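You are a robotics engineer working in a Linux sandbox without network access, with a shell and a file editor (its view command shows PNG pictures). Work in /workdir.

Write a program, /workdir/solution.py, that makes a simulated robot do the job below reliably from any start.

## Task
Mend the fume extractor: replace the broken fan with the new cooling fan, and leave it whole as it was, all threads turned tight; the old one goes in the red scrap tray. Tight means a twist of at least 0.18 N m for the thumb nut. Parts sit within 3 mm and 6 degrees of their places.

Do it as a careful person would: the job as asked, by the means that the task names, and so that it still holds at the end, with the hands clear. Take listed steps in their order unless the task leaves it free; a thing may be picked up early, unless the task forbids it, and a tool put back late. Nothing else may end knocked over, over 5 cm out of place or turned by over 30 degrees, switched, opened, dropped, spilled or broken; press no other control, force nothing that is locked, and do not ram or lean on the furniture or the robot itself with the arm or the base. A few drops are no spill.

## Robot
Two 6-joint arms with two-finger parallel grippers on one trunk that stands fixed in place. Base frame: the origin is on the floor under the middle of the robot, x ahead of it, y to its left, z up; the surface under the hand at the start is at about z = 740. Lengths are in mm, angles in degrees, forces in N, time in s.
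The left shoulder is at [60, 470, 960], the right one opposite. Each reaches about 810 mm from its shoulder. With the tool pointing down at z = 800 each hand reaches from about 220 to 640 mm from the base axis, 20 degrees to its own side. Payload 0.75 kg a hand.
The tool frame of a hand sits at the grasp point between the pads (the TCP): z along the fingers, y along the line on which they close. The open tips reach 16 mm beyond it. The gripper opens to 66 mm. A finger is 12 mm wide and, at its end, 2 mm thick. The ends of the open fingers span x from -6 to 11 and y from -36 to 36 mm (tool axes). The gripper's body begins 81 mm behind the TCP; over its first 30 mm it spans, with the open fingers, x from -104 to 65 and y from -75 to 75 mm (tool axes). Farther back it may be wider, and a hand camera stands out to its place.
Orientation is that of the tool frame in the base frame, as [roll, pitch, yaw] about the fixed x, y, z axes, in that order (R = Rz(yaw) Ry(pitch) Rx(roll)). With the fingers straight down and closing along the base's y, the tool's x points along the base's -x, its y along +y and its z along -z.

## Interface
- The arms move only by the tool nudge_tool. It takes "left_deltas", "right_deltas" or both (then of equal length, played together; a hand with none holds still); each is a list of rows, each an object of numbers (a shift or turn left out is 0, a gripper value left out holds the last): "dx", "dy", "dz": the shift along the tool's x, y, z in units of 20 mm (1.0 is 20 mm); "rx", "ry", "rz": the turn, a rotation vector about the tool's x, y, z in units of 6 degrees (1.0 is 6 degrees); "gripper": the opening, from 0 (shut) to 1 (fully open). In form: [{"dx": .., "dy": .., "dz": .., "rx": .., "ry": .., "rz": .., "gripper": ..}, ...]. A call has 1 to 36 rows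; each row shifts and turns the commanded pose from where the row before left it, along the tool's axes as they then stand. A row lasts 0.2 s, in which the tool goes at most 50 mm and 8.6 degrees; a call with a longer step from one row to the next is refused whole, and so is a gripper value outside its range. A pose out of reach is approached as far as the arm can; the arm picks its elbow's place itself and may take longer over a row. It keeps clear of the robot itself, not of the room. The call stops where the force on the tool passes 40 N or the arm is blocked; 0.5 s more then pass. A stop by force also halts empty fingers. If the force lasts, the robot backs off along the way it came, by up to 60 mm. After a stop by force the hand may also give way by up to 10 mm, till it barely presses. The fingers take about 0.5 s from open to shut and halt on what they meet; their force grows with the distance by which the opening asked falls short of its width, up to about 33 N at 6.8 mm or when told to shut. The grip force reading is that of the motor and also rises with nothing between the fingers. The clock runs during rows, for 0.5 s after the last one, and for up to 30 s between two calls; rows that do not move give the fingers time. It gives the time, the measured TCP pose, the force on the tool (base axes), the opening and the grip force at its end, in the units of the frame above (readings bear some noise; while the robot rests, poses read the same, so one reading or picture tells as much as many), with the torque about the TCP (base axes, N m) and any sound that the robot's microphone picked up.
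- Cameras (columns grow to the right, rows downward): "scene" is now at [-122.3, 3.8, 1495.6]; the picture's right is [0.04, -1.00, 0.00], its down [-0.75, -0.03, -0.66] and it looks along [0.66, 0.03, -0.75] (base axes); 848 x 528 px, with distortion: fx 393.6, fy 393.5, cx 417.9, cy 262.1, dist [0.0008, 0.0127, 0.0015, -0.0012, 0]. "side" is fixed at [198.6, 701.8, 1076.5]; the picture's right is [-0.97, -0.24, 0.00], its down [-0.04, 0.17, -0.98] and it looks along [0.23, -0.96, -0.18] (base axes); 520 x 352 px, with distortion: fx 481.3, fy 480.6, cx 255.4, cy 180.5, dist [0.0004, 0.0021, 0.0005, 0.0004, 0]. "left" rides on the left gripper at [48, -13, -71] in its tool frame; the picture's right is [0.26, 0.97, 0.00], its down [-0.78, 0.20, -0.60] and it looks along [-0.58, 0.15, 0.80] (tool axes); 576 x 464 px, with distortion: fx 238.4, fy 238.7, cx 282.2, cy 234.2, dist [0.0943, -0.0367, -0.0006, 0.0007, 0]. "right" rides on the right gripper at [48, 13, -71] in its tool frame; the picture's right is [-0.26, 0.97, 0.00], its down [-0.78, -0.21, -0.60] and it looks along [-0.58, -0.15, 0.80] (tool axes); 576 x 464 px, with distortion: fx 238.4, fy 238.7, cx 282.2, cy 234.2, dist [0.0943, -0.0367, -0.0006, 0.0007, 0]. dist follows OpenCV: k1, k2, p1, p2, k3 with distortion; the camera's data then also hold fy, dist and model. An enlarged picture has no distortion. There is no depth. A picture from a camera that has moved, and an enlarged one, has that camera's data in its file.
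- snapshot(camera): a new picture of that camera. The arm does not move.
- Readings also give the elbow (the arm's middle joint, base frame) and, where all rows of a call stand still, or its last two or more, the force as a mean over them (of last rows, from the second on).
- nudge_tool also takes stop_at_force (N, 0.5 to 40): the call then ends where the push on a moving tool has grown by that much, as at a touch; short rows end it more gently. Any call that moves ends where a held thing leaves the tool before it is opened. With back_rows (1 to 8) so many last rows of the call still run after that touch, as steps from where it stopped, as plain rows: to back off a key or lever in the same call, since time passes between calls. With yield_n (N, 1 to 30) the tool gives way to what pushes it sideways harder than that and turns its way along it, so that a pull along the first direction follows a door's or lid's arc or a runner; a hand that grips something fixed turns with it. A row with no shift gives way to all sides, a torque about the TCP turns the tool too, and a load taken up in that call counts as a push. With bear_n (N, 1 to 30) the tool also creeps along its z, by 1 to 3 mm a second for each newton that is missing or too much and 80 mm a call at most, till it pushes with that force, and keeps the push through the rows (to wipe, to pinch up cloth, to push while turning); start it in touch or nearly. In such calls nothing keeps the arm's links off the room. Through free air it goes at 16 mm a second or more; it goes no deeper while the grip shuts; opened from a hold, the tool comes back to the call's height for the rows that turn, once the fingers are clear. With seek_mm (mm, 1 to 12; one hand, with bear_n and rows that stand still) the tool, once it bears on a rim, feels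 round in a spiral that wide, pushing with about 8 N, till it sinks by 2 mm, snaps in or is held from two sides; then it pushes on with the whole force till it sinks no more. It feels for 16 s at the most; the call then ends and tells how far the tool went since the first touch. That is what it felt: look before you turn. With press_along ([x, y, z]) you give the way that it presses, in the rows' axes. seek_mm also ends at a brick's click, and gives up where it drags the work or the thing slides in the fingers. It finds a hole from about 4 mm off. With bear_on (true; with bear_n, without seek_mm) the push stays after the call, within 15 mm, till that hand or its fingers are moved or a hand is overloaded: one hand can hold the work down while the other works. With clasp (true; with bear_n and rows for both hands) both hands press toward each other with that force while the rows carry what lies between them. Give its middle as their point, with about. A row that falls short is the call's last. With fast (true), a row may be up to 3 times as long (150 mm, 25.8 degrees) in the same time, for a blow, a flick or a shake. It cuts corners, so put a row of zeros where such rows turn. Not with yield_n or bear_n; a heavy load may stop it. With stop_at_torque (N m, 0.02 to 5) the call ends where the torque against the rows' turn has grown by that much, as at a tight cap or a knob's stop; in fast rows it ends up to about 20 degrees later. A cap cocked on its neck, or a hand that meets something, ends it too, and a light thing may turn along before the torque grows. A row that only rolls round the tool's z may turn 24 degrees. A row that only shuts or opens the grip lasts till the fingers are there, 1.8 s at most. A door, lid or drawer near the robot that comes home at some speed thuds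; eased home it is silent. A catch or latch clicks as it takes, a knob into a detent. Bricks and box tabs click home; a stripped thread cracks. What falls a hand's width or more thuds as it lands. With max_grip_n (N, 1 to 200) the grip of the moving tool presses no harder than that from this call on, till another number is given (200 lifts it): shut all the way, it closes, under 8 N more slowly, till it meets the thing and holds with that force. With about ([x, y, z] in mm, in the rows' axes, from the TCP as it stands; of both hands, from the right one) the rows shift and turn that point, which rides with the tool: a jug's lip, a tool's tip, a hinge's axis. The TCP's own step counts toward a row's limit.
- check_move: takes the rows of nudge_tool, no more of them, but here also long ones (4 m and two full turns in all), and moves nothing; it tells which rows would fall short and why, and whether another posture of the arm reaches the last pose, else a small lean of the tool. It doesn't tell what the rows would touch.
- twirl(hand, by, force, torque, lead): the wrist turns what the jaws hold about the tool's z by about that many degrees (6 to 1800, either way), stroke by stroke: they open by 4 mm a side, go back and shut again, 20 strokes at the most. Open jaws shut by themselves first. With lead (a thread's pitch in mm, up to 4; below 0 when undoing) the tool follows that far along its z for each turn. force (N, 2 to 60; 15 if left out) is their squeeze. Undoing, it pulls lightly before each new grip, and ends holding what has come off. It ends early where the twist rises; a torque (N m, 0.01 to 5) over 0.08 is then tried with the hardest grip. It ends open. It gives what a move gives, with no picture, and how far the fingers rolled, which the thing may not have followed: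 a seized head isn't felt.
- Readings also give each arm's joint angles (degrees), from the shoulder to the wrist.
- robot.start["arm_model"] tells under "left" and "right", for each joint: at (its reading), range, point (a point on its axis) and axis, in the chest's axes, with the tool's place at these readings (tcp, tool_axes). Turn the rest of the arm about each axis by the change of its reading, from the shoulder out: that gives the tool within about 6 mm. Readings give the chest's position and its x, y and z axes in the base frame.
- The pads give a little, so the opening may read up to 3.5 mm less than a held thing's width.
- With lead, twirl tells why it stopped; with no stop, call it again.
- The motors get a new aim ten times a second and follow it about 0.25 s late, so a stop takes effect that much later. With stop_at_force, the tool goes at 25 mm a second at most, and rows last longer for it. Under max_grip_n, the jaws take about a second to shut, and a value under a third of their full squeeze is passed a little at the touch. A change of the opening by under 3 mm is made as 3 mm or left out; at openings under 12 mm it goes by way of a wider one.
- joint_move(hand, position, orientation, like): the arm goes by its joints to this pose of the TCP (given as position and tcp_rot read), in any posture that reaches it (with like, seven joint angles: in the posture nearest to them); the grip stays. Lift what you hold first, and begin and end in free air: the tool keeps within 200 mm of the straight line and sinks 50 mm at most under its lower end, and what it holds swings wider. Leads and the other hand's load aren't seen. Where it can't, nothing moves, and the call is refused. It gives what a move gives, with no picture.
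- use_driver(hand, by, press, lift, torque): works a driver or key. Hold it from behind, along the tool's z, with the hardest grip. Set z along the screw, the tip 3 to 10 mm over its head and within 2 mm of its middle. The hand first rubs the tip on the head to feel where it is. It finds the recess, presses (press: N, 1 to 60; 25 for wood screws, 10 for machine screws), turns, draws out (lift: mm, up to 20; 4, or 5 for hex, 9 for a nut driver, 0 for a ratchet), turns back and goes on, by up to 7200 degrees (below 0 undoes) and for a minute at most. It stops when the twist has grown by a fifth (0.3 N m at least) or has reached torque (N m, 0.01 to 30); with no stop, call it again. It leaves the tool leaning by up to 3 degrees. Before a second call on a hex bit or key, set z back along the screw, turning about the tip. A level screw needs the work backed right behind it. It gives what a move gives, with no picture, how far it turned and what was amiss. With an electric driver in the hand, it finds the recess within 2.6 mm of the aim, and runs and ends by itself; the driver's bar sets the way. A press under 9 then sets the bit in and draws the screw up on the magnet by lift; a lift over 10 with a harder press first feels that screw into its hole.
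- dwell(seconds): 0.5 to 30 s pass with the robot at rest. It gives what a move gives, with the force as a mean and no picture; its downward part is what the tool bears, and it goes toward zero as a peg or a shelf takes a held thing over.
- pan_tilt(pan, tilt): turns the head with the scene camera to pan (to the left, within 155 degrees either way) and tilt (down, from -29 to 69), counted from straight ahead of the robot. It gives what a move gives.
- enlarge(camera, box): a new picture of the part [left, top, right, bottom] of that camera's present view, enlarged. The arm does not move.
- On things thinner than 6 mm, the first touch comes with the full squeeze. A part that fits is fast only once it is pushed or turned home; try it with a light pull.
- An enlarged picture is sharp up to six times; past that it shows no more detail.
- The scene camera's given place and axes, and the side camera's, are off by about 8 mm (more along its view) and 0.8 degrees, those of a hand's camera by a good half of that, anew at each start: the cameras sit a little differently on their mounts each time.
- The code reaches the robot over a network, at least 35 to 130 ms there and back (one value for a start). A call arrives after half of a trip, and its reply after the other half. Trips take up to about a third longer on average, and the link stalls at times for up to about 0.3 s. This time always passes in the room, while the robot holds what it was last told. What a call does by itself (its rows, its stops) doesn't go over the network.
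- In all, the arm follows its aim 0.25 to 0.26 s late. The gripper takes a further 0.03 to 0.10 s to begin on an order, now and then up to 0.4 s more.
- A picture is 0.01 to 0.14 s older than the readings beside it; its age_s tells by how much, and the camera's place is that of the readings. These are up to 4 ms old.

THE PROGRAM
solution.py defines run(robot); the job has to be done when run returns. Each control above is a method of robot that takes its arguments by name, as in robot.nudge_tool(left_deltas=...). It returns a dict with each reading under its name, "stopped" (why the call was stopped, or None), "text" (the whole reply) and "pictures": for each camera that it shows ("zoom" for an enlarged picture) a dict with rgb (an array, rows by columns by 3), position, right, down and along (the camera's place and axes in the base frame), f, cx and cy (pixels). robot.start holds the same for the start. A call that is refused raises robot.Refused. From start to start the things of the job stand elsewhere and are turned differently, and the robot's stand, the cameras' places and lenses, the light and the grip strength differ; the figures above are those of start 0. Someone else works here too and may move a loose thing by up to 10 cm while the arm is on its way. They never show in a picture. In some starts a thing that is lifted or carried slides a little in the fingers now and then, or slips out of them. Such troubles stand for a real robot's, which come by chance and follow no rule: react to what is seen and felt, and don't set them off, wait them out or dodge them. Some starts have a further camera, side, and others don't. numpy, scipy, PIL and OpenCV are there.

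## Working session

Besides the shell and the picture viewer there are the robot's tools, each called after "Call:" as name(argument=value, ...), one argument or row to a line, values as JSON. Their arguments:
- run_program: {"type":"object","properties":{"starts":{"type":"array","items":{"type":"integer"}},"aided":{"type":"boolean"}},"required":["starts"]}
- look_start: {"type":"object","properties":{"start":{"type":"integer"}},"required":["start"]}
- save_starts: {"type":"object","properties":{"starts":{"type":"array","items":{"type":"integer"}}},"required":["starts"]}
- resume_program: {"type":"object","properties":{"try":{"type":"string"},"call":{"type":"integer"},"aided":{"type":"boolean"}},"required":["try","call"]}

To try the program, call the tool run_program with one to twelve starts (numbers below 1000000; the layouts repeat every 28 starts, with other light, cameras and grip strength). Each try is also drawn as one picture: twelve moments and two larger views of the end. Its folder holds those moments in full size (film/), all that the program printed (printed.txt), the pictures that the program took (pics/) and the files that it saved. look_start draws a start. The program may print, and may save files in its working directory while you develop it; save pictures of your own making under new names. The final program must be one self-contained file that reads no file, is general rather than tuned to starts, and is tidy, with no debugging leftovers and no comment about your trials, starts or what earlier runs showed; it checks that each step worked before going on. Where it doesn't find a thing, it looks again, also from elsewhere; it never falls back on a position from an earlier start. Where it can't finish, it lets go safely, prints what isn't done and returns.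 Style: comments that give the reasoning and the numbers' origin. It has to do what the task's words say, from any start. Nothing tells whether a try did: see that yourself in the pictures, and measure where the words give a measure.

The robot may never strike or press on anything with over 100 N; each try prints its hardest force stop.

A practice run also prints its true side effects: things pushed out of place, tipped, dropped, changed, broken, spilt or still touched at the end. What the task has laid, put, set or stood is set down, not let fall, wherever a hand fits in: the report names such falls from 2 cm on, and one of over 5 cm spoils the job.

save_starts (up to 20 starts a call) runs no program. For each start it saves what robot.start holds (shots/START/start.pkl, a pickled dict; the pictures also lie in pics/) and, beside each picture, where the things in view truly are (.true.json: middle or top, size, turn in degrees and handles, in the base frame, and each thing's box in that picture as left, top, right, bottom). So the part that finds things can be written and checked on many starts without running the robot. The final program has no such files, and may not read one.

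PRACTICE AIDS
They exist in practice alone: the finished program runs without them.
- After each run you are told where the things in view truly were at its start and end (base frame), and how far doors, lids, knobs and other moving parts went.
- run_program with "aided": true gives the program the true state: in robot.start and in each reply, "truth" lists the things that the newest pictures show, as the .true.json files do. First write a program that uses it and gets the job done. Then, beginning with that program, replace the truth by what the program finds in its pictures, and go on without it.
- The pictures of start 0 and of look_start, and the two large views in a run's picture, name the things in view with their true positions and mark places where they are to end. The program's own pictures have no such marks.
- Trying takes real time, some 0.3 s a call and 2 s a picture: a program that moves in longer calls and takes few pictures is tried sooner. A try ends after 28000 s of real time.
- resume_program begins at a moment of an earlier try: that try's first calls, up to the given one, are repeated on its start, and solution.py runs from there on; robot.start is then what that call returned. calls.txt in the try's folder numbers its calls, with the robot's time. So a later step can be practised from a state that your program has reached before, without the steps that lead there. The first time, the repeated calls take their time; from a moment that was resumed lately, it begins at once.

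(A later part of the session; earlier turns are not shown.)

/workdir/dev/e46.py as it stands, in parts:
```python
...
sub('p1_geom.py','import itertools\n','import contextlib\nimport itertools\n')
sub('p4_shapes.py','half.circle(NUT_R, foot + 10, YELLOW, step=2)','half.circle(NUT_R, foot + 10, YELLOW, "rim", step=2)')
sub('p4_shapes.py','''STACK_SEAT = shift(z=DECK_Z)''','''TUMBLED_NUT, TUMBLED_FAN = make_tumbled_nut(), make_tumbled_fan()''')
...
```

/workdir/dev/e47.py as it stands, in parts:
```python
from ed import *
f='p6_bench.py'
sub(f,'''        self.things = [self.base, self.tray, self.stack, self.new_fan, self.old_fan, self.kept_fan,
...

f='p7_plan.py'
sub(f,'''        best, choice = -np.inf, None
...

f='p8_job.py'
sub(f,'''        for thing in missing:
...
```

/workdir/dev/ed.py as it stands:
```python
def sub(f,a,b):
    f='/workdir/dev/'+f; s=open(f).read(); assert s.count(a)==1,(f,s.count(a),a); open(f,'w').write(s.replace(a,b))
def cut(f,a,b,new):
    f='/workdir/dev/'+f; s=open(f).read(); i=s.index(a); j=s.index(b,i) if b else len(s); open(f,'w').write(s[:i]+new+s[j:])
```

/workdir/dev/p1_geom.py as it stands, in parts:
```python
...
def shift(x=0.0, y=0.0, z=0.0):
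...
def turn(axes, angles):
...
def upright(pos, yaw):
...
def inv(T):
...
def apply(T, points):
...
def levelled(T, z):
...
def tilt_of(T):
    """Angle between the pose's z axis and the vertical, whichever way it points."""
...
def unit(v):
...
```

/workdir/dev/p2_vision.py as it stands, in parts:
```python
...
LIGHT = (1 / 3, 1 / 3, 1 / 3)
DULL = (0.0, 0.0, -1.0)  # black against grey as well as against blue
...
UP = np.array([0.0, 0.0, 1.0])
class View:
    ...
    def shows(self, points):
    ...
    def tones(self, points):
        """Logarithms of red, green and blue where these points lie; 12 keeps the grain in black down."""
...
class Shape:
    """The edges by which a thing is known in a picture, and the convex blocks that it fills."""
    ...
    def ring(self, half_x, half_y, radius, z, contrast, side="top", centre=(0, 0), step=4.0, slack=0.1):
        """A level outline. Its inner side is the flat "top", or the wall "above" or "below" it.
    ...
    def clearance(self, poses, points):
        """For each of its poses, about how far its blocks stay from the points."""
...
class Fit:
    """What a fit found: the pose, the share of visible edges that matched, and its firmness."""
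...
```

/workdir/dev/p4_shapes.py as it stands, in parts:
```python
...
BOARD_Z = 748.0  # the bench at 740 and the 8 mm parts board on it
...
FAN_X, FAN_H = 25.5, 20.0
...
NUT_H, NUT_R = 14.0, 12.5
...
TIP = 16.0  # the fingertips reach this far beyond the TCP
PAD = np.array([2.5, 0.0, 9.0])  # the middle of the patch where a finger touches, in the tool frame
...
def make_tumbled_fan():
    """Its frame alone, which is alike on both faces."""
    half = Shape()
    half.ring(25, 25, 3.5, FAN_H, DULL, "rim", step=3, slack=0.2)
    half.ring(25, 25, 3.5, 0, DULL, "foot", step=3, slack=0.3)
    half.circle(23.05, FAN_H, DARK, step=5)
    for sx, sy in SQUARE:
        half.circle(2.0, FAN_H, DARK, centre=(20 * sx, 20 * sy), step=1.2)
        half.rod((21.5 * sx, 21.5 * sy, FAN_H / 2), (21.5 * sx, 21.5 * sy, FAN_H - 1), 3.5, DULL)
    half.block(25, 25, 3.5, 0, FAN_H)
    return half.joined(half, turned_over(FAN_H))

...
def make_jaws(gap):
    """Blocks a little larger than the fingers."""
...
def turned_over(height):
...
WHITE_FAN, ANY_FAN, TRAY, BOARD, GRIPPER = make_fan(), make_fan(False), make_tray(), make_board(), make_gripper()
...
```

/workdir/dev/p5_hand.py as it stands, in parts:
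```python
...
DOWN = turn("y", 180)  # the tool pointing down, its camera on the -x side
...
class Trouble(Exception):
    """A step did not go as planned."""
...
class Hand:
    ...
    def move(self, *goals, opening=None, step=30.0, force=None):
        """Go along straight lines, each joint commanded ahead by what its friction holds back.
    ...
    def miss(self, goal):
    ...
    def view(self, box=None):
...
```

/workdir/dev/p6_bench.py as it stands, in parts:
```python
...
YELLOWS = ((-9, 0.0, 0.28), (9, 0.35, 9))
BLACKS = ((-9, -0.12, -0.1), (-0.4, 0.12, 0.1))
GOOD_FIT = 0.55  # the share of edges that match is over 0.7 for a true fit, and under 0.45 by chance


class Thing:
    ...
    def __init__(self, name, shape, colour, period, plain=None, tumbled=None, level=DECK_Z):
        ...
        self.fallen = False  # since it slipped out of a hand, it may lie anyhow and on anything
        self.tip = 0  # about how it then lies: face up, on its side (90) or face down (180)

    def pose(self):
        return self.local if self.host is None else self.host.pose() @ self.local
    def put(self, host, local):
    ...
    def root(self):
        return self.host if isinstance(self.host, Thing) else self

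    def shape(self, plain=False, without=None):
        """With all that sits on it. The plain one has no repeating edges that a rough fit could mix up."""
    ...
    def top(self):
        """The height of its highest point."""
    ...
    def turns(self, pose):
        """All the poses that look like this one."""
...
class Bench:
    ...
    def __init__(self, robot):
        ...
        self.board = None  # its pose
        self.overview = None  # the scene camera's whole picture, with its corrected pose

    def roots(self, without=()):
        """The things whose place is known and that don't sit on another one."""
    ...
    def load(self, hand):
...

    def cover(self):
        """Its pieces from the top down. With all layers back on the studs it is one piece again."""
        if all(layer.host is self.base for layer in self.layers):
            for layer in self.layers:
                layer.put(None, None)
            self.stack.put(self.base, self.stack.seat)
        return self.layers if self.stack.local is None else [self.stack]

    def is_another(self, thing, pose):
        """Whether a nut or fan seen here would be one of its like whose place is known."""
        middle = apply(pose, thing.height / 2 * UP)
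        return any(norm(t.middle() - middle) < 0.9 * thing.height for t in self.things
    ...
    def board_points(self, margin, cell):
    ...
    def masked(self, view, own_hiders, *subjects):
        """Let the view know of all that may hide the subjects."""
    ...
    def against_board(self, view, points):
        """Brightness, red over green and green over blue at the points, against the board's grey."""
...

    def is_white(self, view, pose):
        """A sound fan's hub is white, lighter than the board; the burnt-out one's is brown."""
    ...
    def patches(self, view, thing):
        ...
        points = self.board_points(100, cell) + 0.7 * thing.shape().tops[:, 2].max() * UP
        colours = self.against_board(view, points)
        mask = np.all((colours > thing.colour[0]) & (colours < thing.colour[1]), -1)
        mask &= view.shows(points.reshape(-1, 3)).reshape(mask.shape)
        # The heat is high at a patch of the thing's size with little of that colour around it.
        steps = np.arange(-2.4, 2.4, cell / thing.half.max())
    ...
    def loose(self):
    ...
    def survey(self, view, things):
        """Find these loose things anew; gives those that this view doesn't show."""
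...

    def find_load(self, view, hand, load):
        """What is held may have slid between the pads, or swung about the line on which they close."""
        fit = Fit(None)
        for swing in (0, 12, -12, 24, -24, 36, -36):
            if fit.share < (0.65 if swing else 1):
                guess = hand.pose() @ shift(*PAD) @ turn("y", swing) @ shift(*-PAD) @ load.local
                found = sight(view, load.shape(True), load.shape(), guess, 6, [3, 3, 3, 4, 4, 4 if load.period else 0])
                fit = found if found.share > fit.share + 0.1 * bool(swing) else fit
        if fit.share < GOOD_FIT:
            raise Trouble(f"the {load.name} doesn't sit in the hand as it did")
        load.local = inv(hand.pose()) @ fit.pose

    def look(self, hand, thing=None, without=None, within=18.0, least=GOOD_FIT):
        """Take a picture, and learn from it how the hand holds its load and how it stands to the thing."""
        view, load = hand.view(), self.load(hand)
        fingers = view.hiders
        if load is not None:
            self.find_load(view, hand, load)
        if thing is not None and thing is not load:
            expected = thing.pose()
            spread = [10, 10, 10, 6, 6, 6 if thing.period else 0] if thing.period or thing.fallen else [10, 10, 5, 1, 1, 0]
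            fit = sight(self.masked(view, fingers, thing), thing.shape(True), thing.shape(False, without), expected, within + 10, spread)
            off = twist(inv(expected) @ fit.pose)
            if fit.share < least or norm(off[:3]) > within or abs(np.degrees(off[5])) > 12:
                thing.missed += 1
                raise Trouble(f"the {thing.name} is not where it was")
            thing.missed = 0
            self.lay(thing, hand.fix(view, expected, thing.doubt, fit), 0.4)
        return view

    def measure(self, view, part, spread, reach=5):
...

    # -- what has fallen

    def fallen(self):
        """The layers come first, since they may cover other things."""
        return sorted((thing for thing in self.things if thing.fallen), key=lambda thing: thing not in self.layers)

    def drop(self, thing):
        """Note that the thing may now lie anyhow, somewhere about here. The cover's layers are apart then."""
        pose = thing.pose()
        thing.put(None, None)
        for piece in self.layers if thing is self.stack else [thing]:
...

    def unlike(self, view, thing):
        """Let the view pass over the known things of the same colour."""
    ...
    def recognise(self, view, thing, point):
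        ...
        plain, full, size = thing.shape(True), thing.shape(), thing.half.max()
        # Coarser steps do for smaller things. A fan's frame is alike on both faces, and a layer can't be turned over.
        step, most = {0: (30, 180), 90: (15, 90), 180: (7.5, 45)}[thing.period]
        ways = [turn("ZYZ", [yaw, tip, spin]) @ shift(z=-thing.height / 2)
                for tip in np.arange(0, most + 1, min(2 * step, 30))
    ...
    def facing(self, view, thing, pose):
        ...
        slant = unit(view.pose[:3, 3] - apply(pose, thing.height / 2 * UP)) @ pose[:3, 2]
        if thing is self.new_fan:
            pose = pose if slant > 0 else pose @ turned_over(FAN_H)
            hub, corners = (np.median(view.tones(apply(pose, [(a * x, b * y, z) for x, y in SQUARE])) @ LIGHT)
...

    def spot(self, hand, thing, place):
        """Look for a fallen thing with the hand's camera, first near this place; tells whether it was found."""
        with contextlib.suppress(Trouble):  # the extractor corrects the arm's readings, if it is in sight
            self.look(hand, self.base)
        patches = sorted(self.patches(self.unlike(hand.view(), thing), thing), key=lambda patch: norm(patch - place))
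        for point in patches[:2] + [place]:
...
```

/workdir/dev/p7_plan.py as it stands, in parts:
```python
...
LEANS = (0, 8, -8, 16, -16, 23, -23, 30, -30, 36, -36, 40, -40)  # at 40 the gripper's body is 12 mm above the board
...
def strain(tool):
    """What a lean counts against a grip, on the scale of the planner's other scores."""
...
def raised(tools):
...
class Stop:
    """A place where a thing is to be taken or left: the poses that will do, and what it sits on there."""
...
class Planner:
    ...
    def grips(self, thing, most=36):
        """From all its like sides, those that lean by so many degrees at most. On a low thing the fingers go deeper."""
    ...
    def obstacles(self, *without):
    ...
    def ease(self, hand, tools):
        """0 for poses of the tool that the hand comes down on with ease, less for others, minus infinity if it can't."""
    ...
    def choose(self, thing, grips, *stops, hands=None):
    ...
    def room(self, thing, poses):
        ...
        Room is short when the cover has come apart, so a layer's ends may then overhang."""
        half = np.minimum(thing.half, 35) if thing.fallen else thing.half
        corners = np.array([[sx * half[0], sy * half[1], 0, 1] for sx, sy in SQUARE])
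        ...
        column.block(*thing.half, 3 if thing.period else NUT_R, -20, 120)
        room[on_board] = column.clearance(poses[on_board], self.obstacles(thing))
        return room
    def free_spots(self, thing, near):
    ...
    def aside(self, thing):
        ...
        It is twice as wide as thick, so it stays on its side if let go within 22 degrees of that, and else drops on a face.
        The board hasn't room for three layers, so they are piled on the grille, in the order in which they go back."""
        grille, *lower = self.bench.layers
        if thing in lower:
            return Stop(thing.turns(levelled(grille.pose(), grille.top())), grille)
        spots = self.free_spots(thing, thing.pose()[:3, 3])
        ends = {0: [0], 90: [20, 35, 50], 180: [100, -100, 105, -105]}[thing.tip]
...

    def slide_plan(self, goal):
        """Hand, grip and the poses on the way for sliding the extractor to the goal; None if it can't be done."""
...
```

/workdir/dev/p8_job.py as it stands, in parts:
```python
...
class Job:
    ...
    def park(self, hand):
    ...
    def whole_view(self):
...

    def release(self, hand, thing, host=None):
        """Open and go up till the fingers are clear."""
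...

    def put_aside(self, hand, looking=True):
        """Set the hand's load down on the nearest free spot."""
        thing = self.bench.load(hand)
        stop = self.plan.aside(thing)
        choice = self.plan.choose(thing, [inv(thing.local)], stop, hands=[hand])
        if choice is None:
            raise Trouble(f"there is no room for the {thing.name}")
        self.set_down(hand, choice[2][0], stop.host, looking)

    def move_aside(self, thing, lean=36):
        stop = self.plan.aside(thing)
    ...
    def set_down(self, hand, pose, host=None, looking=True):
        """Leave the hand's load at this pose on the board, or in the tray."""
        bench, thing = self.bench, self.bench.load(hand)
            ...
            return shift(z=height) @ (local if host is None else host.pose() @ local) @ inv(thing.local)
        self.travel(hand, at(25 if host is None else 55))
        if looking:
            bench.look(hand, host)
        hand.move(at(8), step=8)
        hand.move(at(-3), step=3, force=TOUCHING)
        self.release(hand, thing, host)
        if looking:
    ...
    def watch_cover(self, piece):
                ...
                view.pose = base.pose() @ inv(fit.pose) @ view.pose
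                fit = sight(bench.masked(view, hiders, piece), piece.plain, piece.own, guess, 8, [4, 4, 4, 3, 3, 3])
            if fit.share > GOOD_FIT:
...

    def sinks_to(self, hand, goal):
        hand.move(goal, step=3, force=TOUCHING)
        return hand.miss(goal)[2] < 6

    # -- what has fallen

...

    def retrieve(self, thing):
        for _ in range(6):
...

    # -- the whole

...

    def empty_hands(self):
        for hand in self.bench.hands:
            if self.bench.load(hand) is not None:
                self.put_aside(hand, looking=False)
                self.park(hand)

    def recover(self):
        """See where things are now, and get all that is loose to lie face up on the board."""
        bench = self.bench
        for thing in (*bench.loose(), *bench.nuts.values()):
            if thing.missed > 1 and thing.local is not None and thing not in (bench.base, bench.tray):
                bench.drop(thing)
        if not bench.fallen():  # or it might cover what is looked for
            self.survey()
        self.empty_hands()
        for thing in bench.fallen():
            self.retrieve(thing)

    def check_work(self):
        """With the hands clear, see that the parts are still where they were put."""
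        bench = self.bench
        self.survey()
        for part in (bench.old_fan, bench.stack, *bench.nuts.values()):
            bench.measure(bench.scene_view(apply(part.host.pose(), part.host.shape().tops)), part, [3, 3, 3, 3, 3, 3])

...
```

```bash
cd /workdir/dev; cat > e48.py <<'EOF'
from ed import *
# ---- shapes
sub('p4_shapes.py','''    """Its frame alone, which is alike on both faces."""
    half = Shape()
    half.ring(25, 25, 3.5, FAN_H, DULL, "rim", step=3, slack=0.2)
    half.ring(25, 25, 3.5, 0, DULL, "foot", step=3, slack=0.3)
''','''    """Its frame alone, which is alike on both faces, and dark even against the red tray."""
    half, dim = Shape(), (-0.55, 0.0, -0.45)
    half.ring(25, 25, 3.5, FAN_H, dim, "rim", step=3, slack=0.2)
    half.ring(25, 25, 3.5, 0, dim, "foot", step=3, slack=0.3)
''')
sub('p4_shapes.py','(21.5 * sx, 21.5 * sy, FAN_H - 1), 3.5, DULL)\n    half.block','(21.5 * sx, 21.5 * sy, FAN_H - 1), 3.5, dim)\n    half.block')
# ---- bench
sub('p6_bench.py','''BLACKS = ((-9, -0.12, -0.1), (-0.4, 0.12, 0.1))
''','''BLACKS = ((-9, -0.12, -0.1), (-0.4, 0.12, 0.1))
GREYS = ((-0.8, -0.15, -0.15), (0.2, 0.15, 0.15))  # the bare board, shadows included
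''')
sub('p6_bench.py','''        self.tip = 0  # about how it then lies: face up, on its side (90) or face down (180)
''','''        self.tip = 0  # about how it then lies: face up, on its side (90) or face down (180)
        self.sought = 0  # how many times it was gone after since
''')
sub('p6_bench.py','return self.host if isinstance(self.host, Thing) else self','return self.host.root() if isinstance(self.host, Thing) else self')
sub('p6_bench.py','''        self.overview = None  # the scene camera's whole picture, with its corrected pose
''','''        self.overview = None  # the scene camera's whole picture, with its corrected pose
        self.clutter = np.zeros((0, 3))  # points where something lies that isn't known yet
''')
cut('p6_bench.py','    def cover(self):','    def is_another','''    def cover(self):
        """Its pieces from the top down. With all layers back on the studs it is one piece again."""
        if all(layer.root() is self.base for layer in self.layers):
            for layer in self.layers:
                layer.put(None, None)
            self.stack.put(self.base, self.stack.seat)
        if self.stack.local is not None:
            return [self.stack]
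        return self.layers[1:] if self.layers[0].host is self.layers[1] else self.layers

''')
sub('p6_bench.py','''    def is_white(self, view, pose):''','''    def coloured(self, view, points, bounds):
        colours = self.against_board(view, points)
        return np.all((colours > bounds[0]) & (colours < bounds[1]), -1)

    def is_white(self, view, pose):''')
sub('p6_bench.py','''        colours = self.against_board(view, points)
        mask = np.all((colours > thing.colour[0]) & (colours < thing.colour[1]), -1)
        mask &= view.shows(points.reshape(-1, 3)).reshape(mask.shape)
''','''        mask = self.coloured(view, points, thing.colour) & view.shows(points.reshape(-1, 3)).reshape(points.shape[:2])
''')
cut('p6_bench.py','    def find_load','    def look(','''    def find_load(self, view, hand, load):
        """What is held may have slid between the pads, or swung about the line on which they close."""
        swings = [shift(*PAD) @ turn("y", angle) @ shift(*-PAD) @ load.local for angle in (12, -12, 24, -24, 36, -36)]
        slides = [load.local @ shift(z=-down) for down in np.arange(8, load.shape().tops[:, 2].max() - 4, 8)]
        fit = Fit(None)
        for k, guess in enumerate([load.local] + slides + swings):
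            if fit.share < 0.65:
                found = sight(view, load.shape(True), load.shape(), hand.pose() @ guess, 6, [3, 3, 3, 4, 4, 4 if load.period else 0])
                fit = found if found.share > fit.share + 0.1 * bool(k) else fit
        load.missed = 0 if fit.share > GOOD_FIT else load.missed + 1
        if load.missed:
            raise Trouble(f"the {load.name} doesn't sit in the hand as it did")
        load.local = inv(hand.pose()) @ fit.pose
        if load is self.stack:
            self.check_layers(hand)

    def check_layers(self, hand):
        """Where the cover has slid down in the fingers, they have kept only the layers that their tips are beside."""
        base = self.stack.local @ inv(self.stack.seat)  # the frame of the layers' seats, in the hand
        tips = apply(inv(base), TIP * UP)[2]
        kept = [layer for layer in self.layers if layer.seat[2, 3] + layer.height > tips + 1]
        if kept != self.layers:
            self.drop(self.stack)
            host, local = hand, base
            for layer in kept[::-1]:
                layer.put(host, local @ layer.seat)
                layer.fallen, host, local = False, layer, inv(layer.seat)
            raise Trouble("the cover has come apart in the hand")

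''')
cut('p6_bench.py','    def fallen(self):','    def drop(','''    def fallen(self):
        """The layers come first, since they may cover other things, and last what was sought in vain."""
        return sorted((thing for thing in self.things if thing.fallen), key=lambda thing: (thing.sought, thing not in self.layers))

''')
cut('p6_bench.py','        pose = thing.pose()\n        thing.put(None, None)','    def unlike','''        pose, pieces = thing.pose(), self.layers if thing is self.stack else [thing, *thing.parts]
        thing.put(None, None)
        for piece in pieces:
            # Sunk into the board till it is seen, it only keeps other things from being laid there.
            piece.put(None, levelled(pose, BOARD_Z - piece.height - 5))
            piece.fallen, piece.tip, piece.missed, piece.sought = True, 0, 0, 0

    def see_clutter(self, view):
        points = self.board_points(-15, 8).reshape(-1, 3) + 12 * UP
        self.clutter = points[self.masked(view, []).shows(points) & ~self.coloured(view, points, GREYS)]

''')
sub('p6_bench.py','''        # Coarser steps do for smaller things. A fan's frame is alike on both faces, and a layer can't be turned over.
        step, most = {0: (30, 180), 90: (15, 90), 180: (7.5, 45)}[thing.period]
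''','''        # Coarser steps do for smaller things. A fan's frame, the filter and the grille are alike on both faces.
        step, most = {0: (30, 180), 90: (15, 90), 180: (7.5, 90)}[thing.period]
''')
sub('p6_bench.py','''        if thing is self.new_fan:
            pose = pose if slant > 0''','''        if thing.period == 0 and abs(slant) > 0.7 and self.shows_boss(view, pose, NUT_H * (slant > 0)) == (slant > 0):
            pose = sight(view, thing.tumbled, thing.tumbled, pose @ turned_over(NUT_H), 5, [8, 8, 15, 20, 20, 0]).pose
        if thing is self.new_fan:
            pose = pose if slant > 0''')
sub('p6_bench.py','''    def spot(self, hand''','''    def shows_boss(self, view, pose, z):
        """Along a nut's axis both faces have one outline, but a dark ring round the boss dips by 0.15 or more."""
        angles, radii = np.meshgrid(np.radians(np.arange(0, 360, 15)), np.arange(4.8, 10, 0.25))
        light = view.tones(apply(pose, np.stack([radii * np.cos(angles), radii * np.sin(angles), 0 * radii + z], -1))) @ LIGHT
        beside = np.minimum(np.maximum.accumulate(light), np.maximum.accumulate(light[::-1])[::-1])
        return np.median((beside - light).max(0)) > 0.07

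    def spot(self, hand''')
sub('p6_bench.py','            self.look(hand, self.base)\n','            self.look(hand, self.base, least=0.75)\n')
# ---- planner
sub('p7_plan.py','column.clearance(poses[on_board], self.obstacles(thing))','column.clearance(poses[on_board], np.vstack([self.obstacles(thing), self.bench.clutter]))')
sub('p7_plan.py','np.minimum(thing.half, 35) if thing.fallen else thing.half','np.minimum(thing.half, 35) if thing in self.bench.layers else thing.half')
sub('p7_plan.py','''        The board hasn't room for three layers, so they are piled on the grille, in the order in which they go back."""
        grille, *lower = self.bench.layers
        if thing in lower:
            return Stop(thing.turns(levelled(grille.pose(), grille.top())), grille)
''','''        The board hasn't room for three layers, so they are piled with the one on top that goes back first."""
        upper = [layer for layer in self.bench.layers if thing in self.bench.layers and layer.seat[2, 3] > thing.seat[2, 3]]
        for pile in upper:
            if pile.host is None and not pile.fallen and all(part in upper for part in pile.parts):
                return Stop(thing.turns(levelled(pile.pose(), pile.top())), pile)
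''')
sub('p7_plan.py','''    def slide_plan(self, goal):''','''    def drag_plan(self, thing):
        """Hand, the tool's pose with its shut tips on the thing, and the way to draw them.

        What leans is drawn downhill, a layer that stands on edge is tipped face up, and else it goes away from its neighbours."""
        pose, middle, others = thing.pose(), thing.middle(), self.obstacles(thing)
        offsets = (middle - others[others[:, 2] > middle[2]])[:, :2]
        way = np.r_[unit(np.sum(offsets / np.sum(offsets ** 2, 1, keepdims=True) ** 2, 0)), 0]
        if thing.period == 180 and tilt_of(pose) > 20:
            way = unit(pose[:3, 2] * [1, 1, 0]) * (1 if tilt_of(pose) < 78 else -1)
        way = way * (45 if thing.period == 180 else 20)
        rise = np.min(np.r_[thing.half, thing.height / 2] / np.maximum(np.abs(pose[2, :3]), 1e-3))
        tools = np.array([upright(middle + rise * UP, yaw) @ DOWN @ turn("y", lean) @ shift(-PAD[0], 0, -TIP)
                          for yaw in range(0, 360, 15) for lean in LEANS])
        room = np.minimum(make_jaws(0).clearance(tools, others), GRIPPER.clearance(tools, others))
        costs = np.where(room > 0, [strain(tool) for tool in tools] - np.minimum(room, 10) / 3, np.inf)
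        scores = np.array([self.ease(hand, tools) + self.ease(hand, shift(*way) @ tools) - costs for hand in self.bench.hands])
        if not np.isfinite(scores.max()):
            raise Trouble(f"no hand can get at the {thing.name}")
        k, best = np.unravel_index(np.argmax(scores), scores.shape)
        return self.bench.hands[k], tools[best], way

    def slide_plan(self, goal):''')
# ---- job
cut('p8_job.py','    def put_aside(','    def move_aside','''    def put_aside(self, hand, looking=True):
        """Set the hand's load down on the nearest free spot, if need be the way that it lay before."""
        thing = self.bench.load(hand)
        for stop in (self.plan.aside(thing), self.plan.free_spots(thing, thing.pose()[:3, 3])):
            choice = self.plan.choose(thing, [inv(thing.local)], stop, hands=[hand])
            if choice is not None:
                return self.set_down(hand, choice[2][0], stop.host, looking)
        raise Trouble(f"there is no room for the {thing.name}")

''')
sub('p8_job.py','''        self.travel(hand, at(25 if host is None else 55))
        if looking:
            bench.look(hand, host)
        hand.move(at(8), step=8)
        hand.move(at(-3), step=3, force=TOUCHING)
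        self.release''','''        self.travel(hand, at(25 if looking and host is None else 55))
        if looking:
            bench.look(hand, host)
            hand.move(at(8), step=8)
        for height in [-3] if looking else range(46, -4, -7):  # by feel, in steps that can't press hard
            if not self.sinks_to(hand, at(height)):
                break
        self.release''')
sub('p8_job.py','''        """Leave the hand's load at this pose on the board, or in the tray."""''','''        """Leave the hand's load at this pose on the board, in the tray or on a pile."""''')
cut('p8_job.py','    def sinks_to','    # -- what has fallen','')
sub('p8_job.py','''    def release(self''','''    def sinks_to(self, hand, goal):
        hand.move(goal, step=3, force=TOUCHING)
        return hand.miss(goal)[2] < 6

    def release(self''')
sub('p8_job.py','piece.plain, piece.own, guess','piece.shape(True), piece.shape(), guess')
cut('p8_job.py','    def retrieve(','    # -- the whole','''    def drag(self, thing):
        """Draw a thing that can't be gripped as it lies a little way with the shut fingertips."""
        hand, tool, way = self.plan.drag_plan(thing)
        touch = inv(thing.pose()) @ tool
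        self.travel(hand, shift(z=thing.top() - tool[2, 3] + 55) @ tool, opening=66)
        self.bench.look(hand, thing)
        tool = thing.pose() @ touch
        hand.move(shift(z=12) @ tool, opening=0, step=8)
        self.sinks_to(hand, tool)
        sink = (tool[2, 3] - TIP - BOARD_Z - thing.height) * (20 < tilt_of(thing.pose()) < 78)
        hand.move(shift(*way - sink * UP) @ tool, step=3, force=4 * unit(way) - 5 * UP)
        hand.move(raised(hand.pose()), step=10, force=TOUCHING)
        thing.local = shift(*way) @ thing.local

    def retrieve(self, thing):
        bench = self.bench
        thing.sought += 1
        for _ in range(8):
            if thing.fallen:
                self.find_fallen(thing)
                bench.see_clutter(self.whole_view())
                self.settle(thing)
            if not thing.fallen:
                return
            if self.plan.choose(thing, self.plan.grips(thing, max(LEANS)), Stop([thing.pose()])) is None:
                self.drag(thing)
            else:
                self.move_aside(thing, max(LEANS))
        raise Trouble(f"the {thing.name} does not come to lie face up")

''')
cut('p8_job.py','    def empty_hands','    def check_work','''    def empty_hands(self):
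        bench = self.bench
        for hand in bench.hands:
            if bench.load(hand) is not None:
                with contextlib.suppress(Trouble):  # then it counts as missed
                    bench.look(hand)
                bench.see_clutter(self.whole_view())
                self.put_aside(hand, looking=False)
                self.park(hand)

    def recover(self):
        """See where things are now, and get all that is loose to lie face up on the board."""
        bench = self.bench
        self.empty_hands()
        for thing in (*bench.loose(), *bench.nuts.values()):
            if thing.missed > 1 and thing.local is not None and thing not in (bench.base, bench.tray):
                bench.drop(thing)
        if not bench.fallen():  # or it might cover what is looked for
            self.survey()
        for thing in bench.fallen():
            self.retrieve(thing)
        bench.clutter = bench.clutter[:0]

''')
EOF
python3 e48.py && grep -n "def settle" -A20 p8_job.py
```

```text
530:    def settle(self, thing):
531-        """A fallen thing can stay as it is if it lies face up: free on the board, or at its place on the studs."""
532-        bench, base, pose = self.bench, self.bench.base, thing.pose()
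533-        if thing.tip or tilt_of(pose) > 10:
534-            return
535-        off = (inv(base.pose()) @ pose)[:3, 3]
536-        for side, nut in bench.nuts.items():
537-            lift = off - nut_seat(side)[:3, 3]
538-            if nut is thing and norm(lift[:2]) < 7 and lift[2] < 10:
539-                nut.put(base, nut_seat(side, np.clip(lift[2], 0, THREAD)))
540-                nut.fallen = False
541-        if thing in bench.layers and norm(off - thing.seat[:3, 3]) < 4:
542-            for layer in bench.layers[bench.layers.index(thing):]:  # nothing else could hold it at that height
543-                layer.put(base, layer.seat)
544-                layer.fallen = False
545-        elif abs(pose[2, 3] - BOARD_Z) < 7 and self.plan.room(thing, pose[None])[0] > 5:
546-            thing.fallen = False
547-            bench.lay(thing, pose, 3)
548-
549-    def drag(self, thing):
550-        """Draw a thing that can't be gripped as it lies a little way with the shut fingertips."""
```

```bash
cd /workdir/dev; ls; wc -l p*.py h.py; cat build.sh; cat x3.txt
```

```text
build.sh
calib.py
cl.sh
e41.py
e42.py
e43.py
e44.py
e45.py
e46.py
e47.py
e48.py
ed.py
f.sh
h.py
lg.sh
lib.py
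mont.py
nl.sh
nutset.pk
off.py
old
p1_geom.py
p2_vision.py
p3_kin.py
p4_shapes.py
p5_hand.py
p6_bench.py
p7_plan.py
p8_job.py
pic.py
roll.pkl
sm.sh
sv.py
t10.py
t11.py
t12.py
t13.py
t14.py
t15.py
t20.py
t21.py
t22.py
t23.py
t24.py
t25.py
t26.py
t27.py
t28.py
t29.py
t30.py
t31.py
t9.py
truth0.py
x.py
x1.txt
x2.txt
x3.txt
xu2.py
    86 p1_geom.py
   326 p2_vision.py
    45 p3_kin.py
   205 p4_shapes.py
   297 p5_hand.py
   409 p6_bench.py
   227 p7_plan.py
   674 p8_job.py
    14 pic.py
   110 h.py
  2393 total
#!/bin/bash
# usage: build.sh 'python code for run' -> solution.py = program parts + harness + that code
cd /workdir
(cat dev/p[0-9]_*.py dev/h.py; echo; echo "$1") > solution.py
python3 -c "import ast;ast.parse(open('/workdir/solution.py').read())"
def run(robot):
    g=np.random.default_rng(int(abs(robot.start['left_position'][0])*10+abs(robot.start['right_position'][1])*1000+np.asarray(robot.start['pictures']['scene']['rgb']).sum()%1000))
    for k,n in ((2,35),(3,35),(4,45),(6,35),(7,55),(8,60),(9,45),(10,45)):
        if g.random()<(0.3 if k in (4,8) else 0.5): SAB[k]=int(g.integers(2,n))
    print(SAB); run_steps(robot)
```

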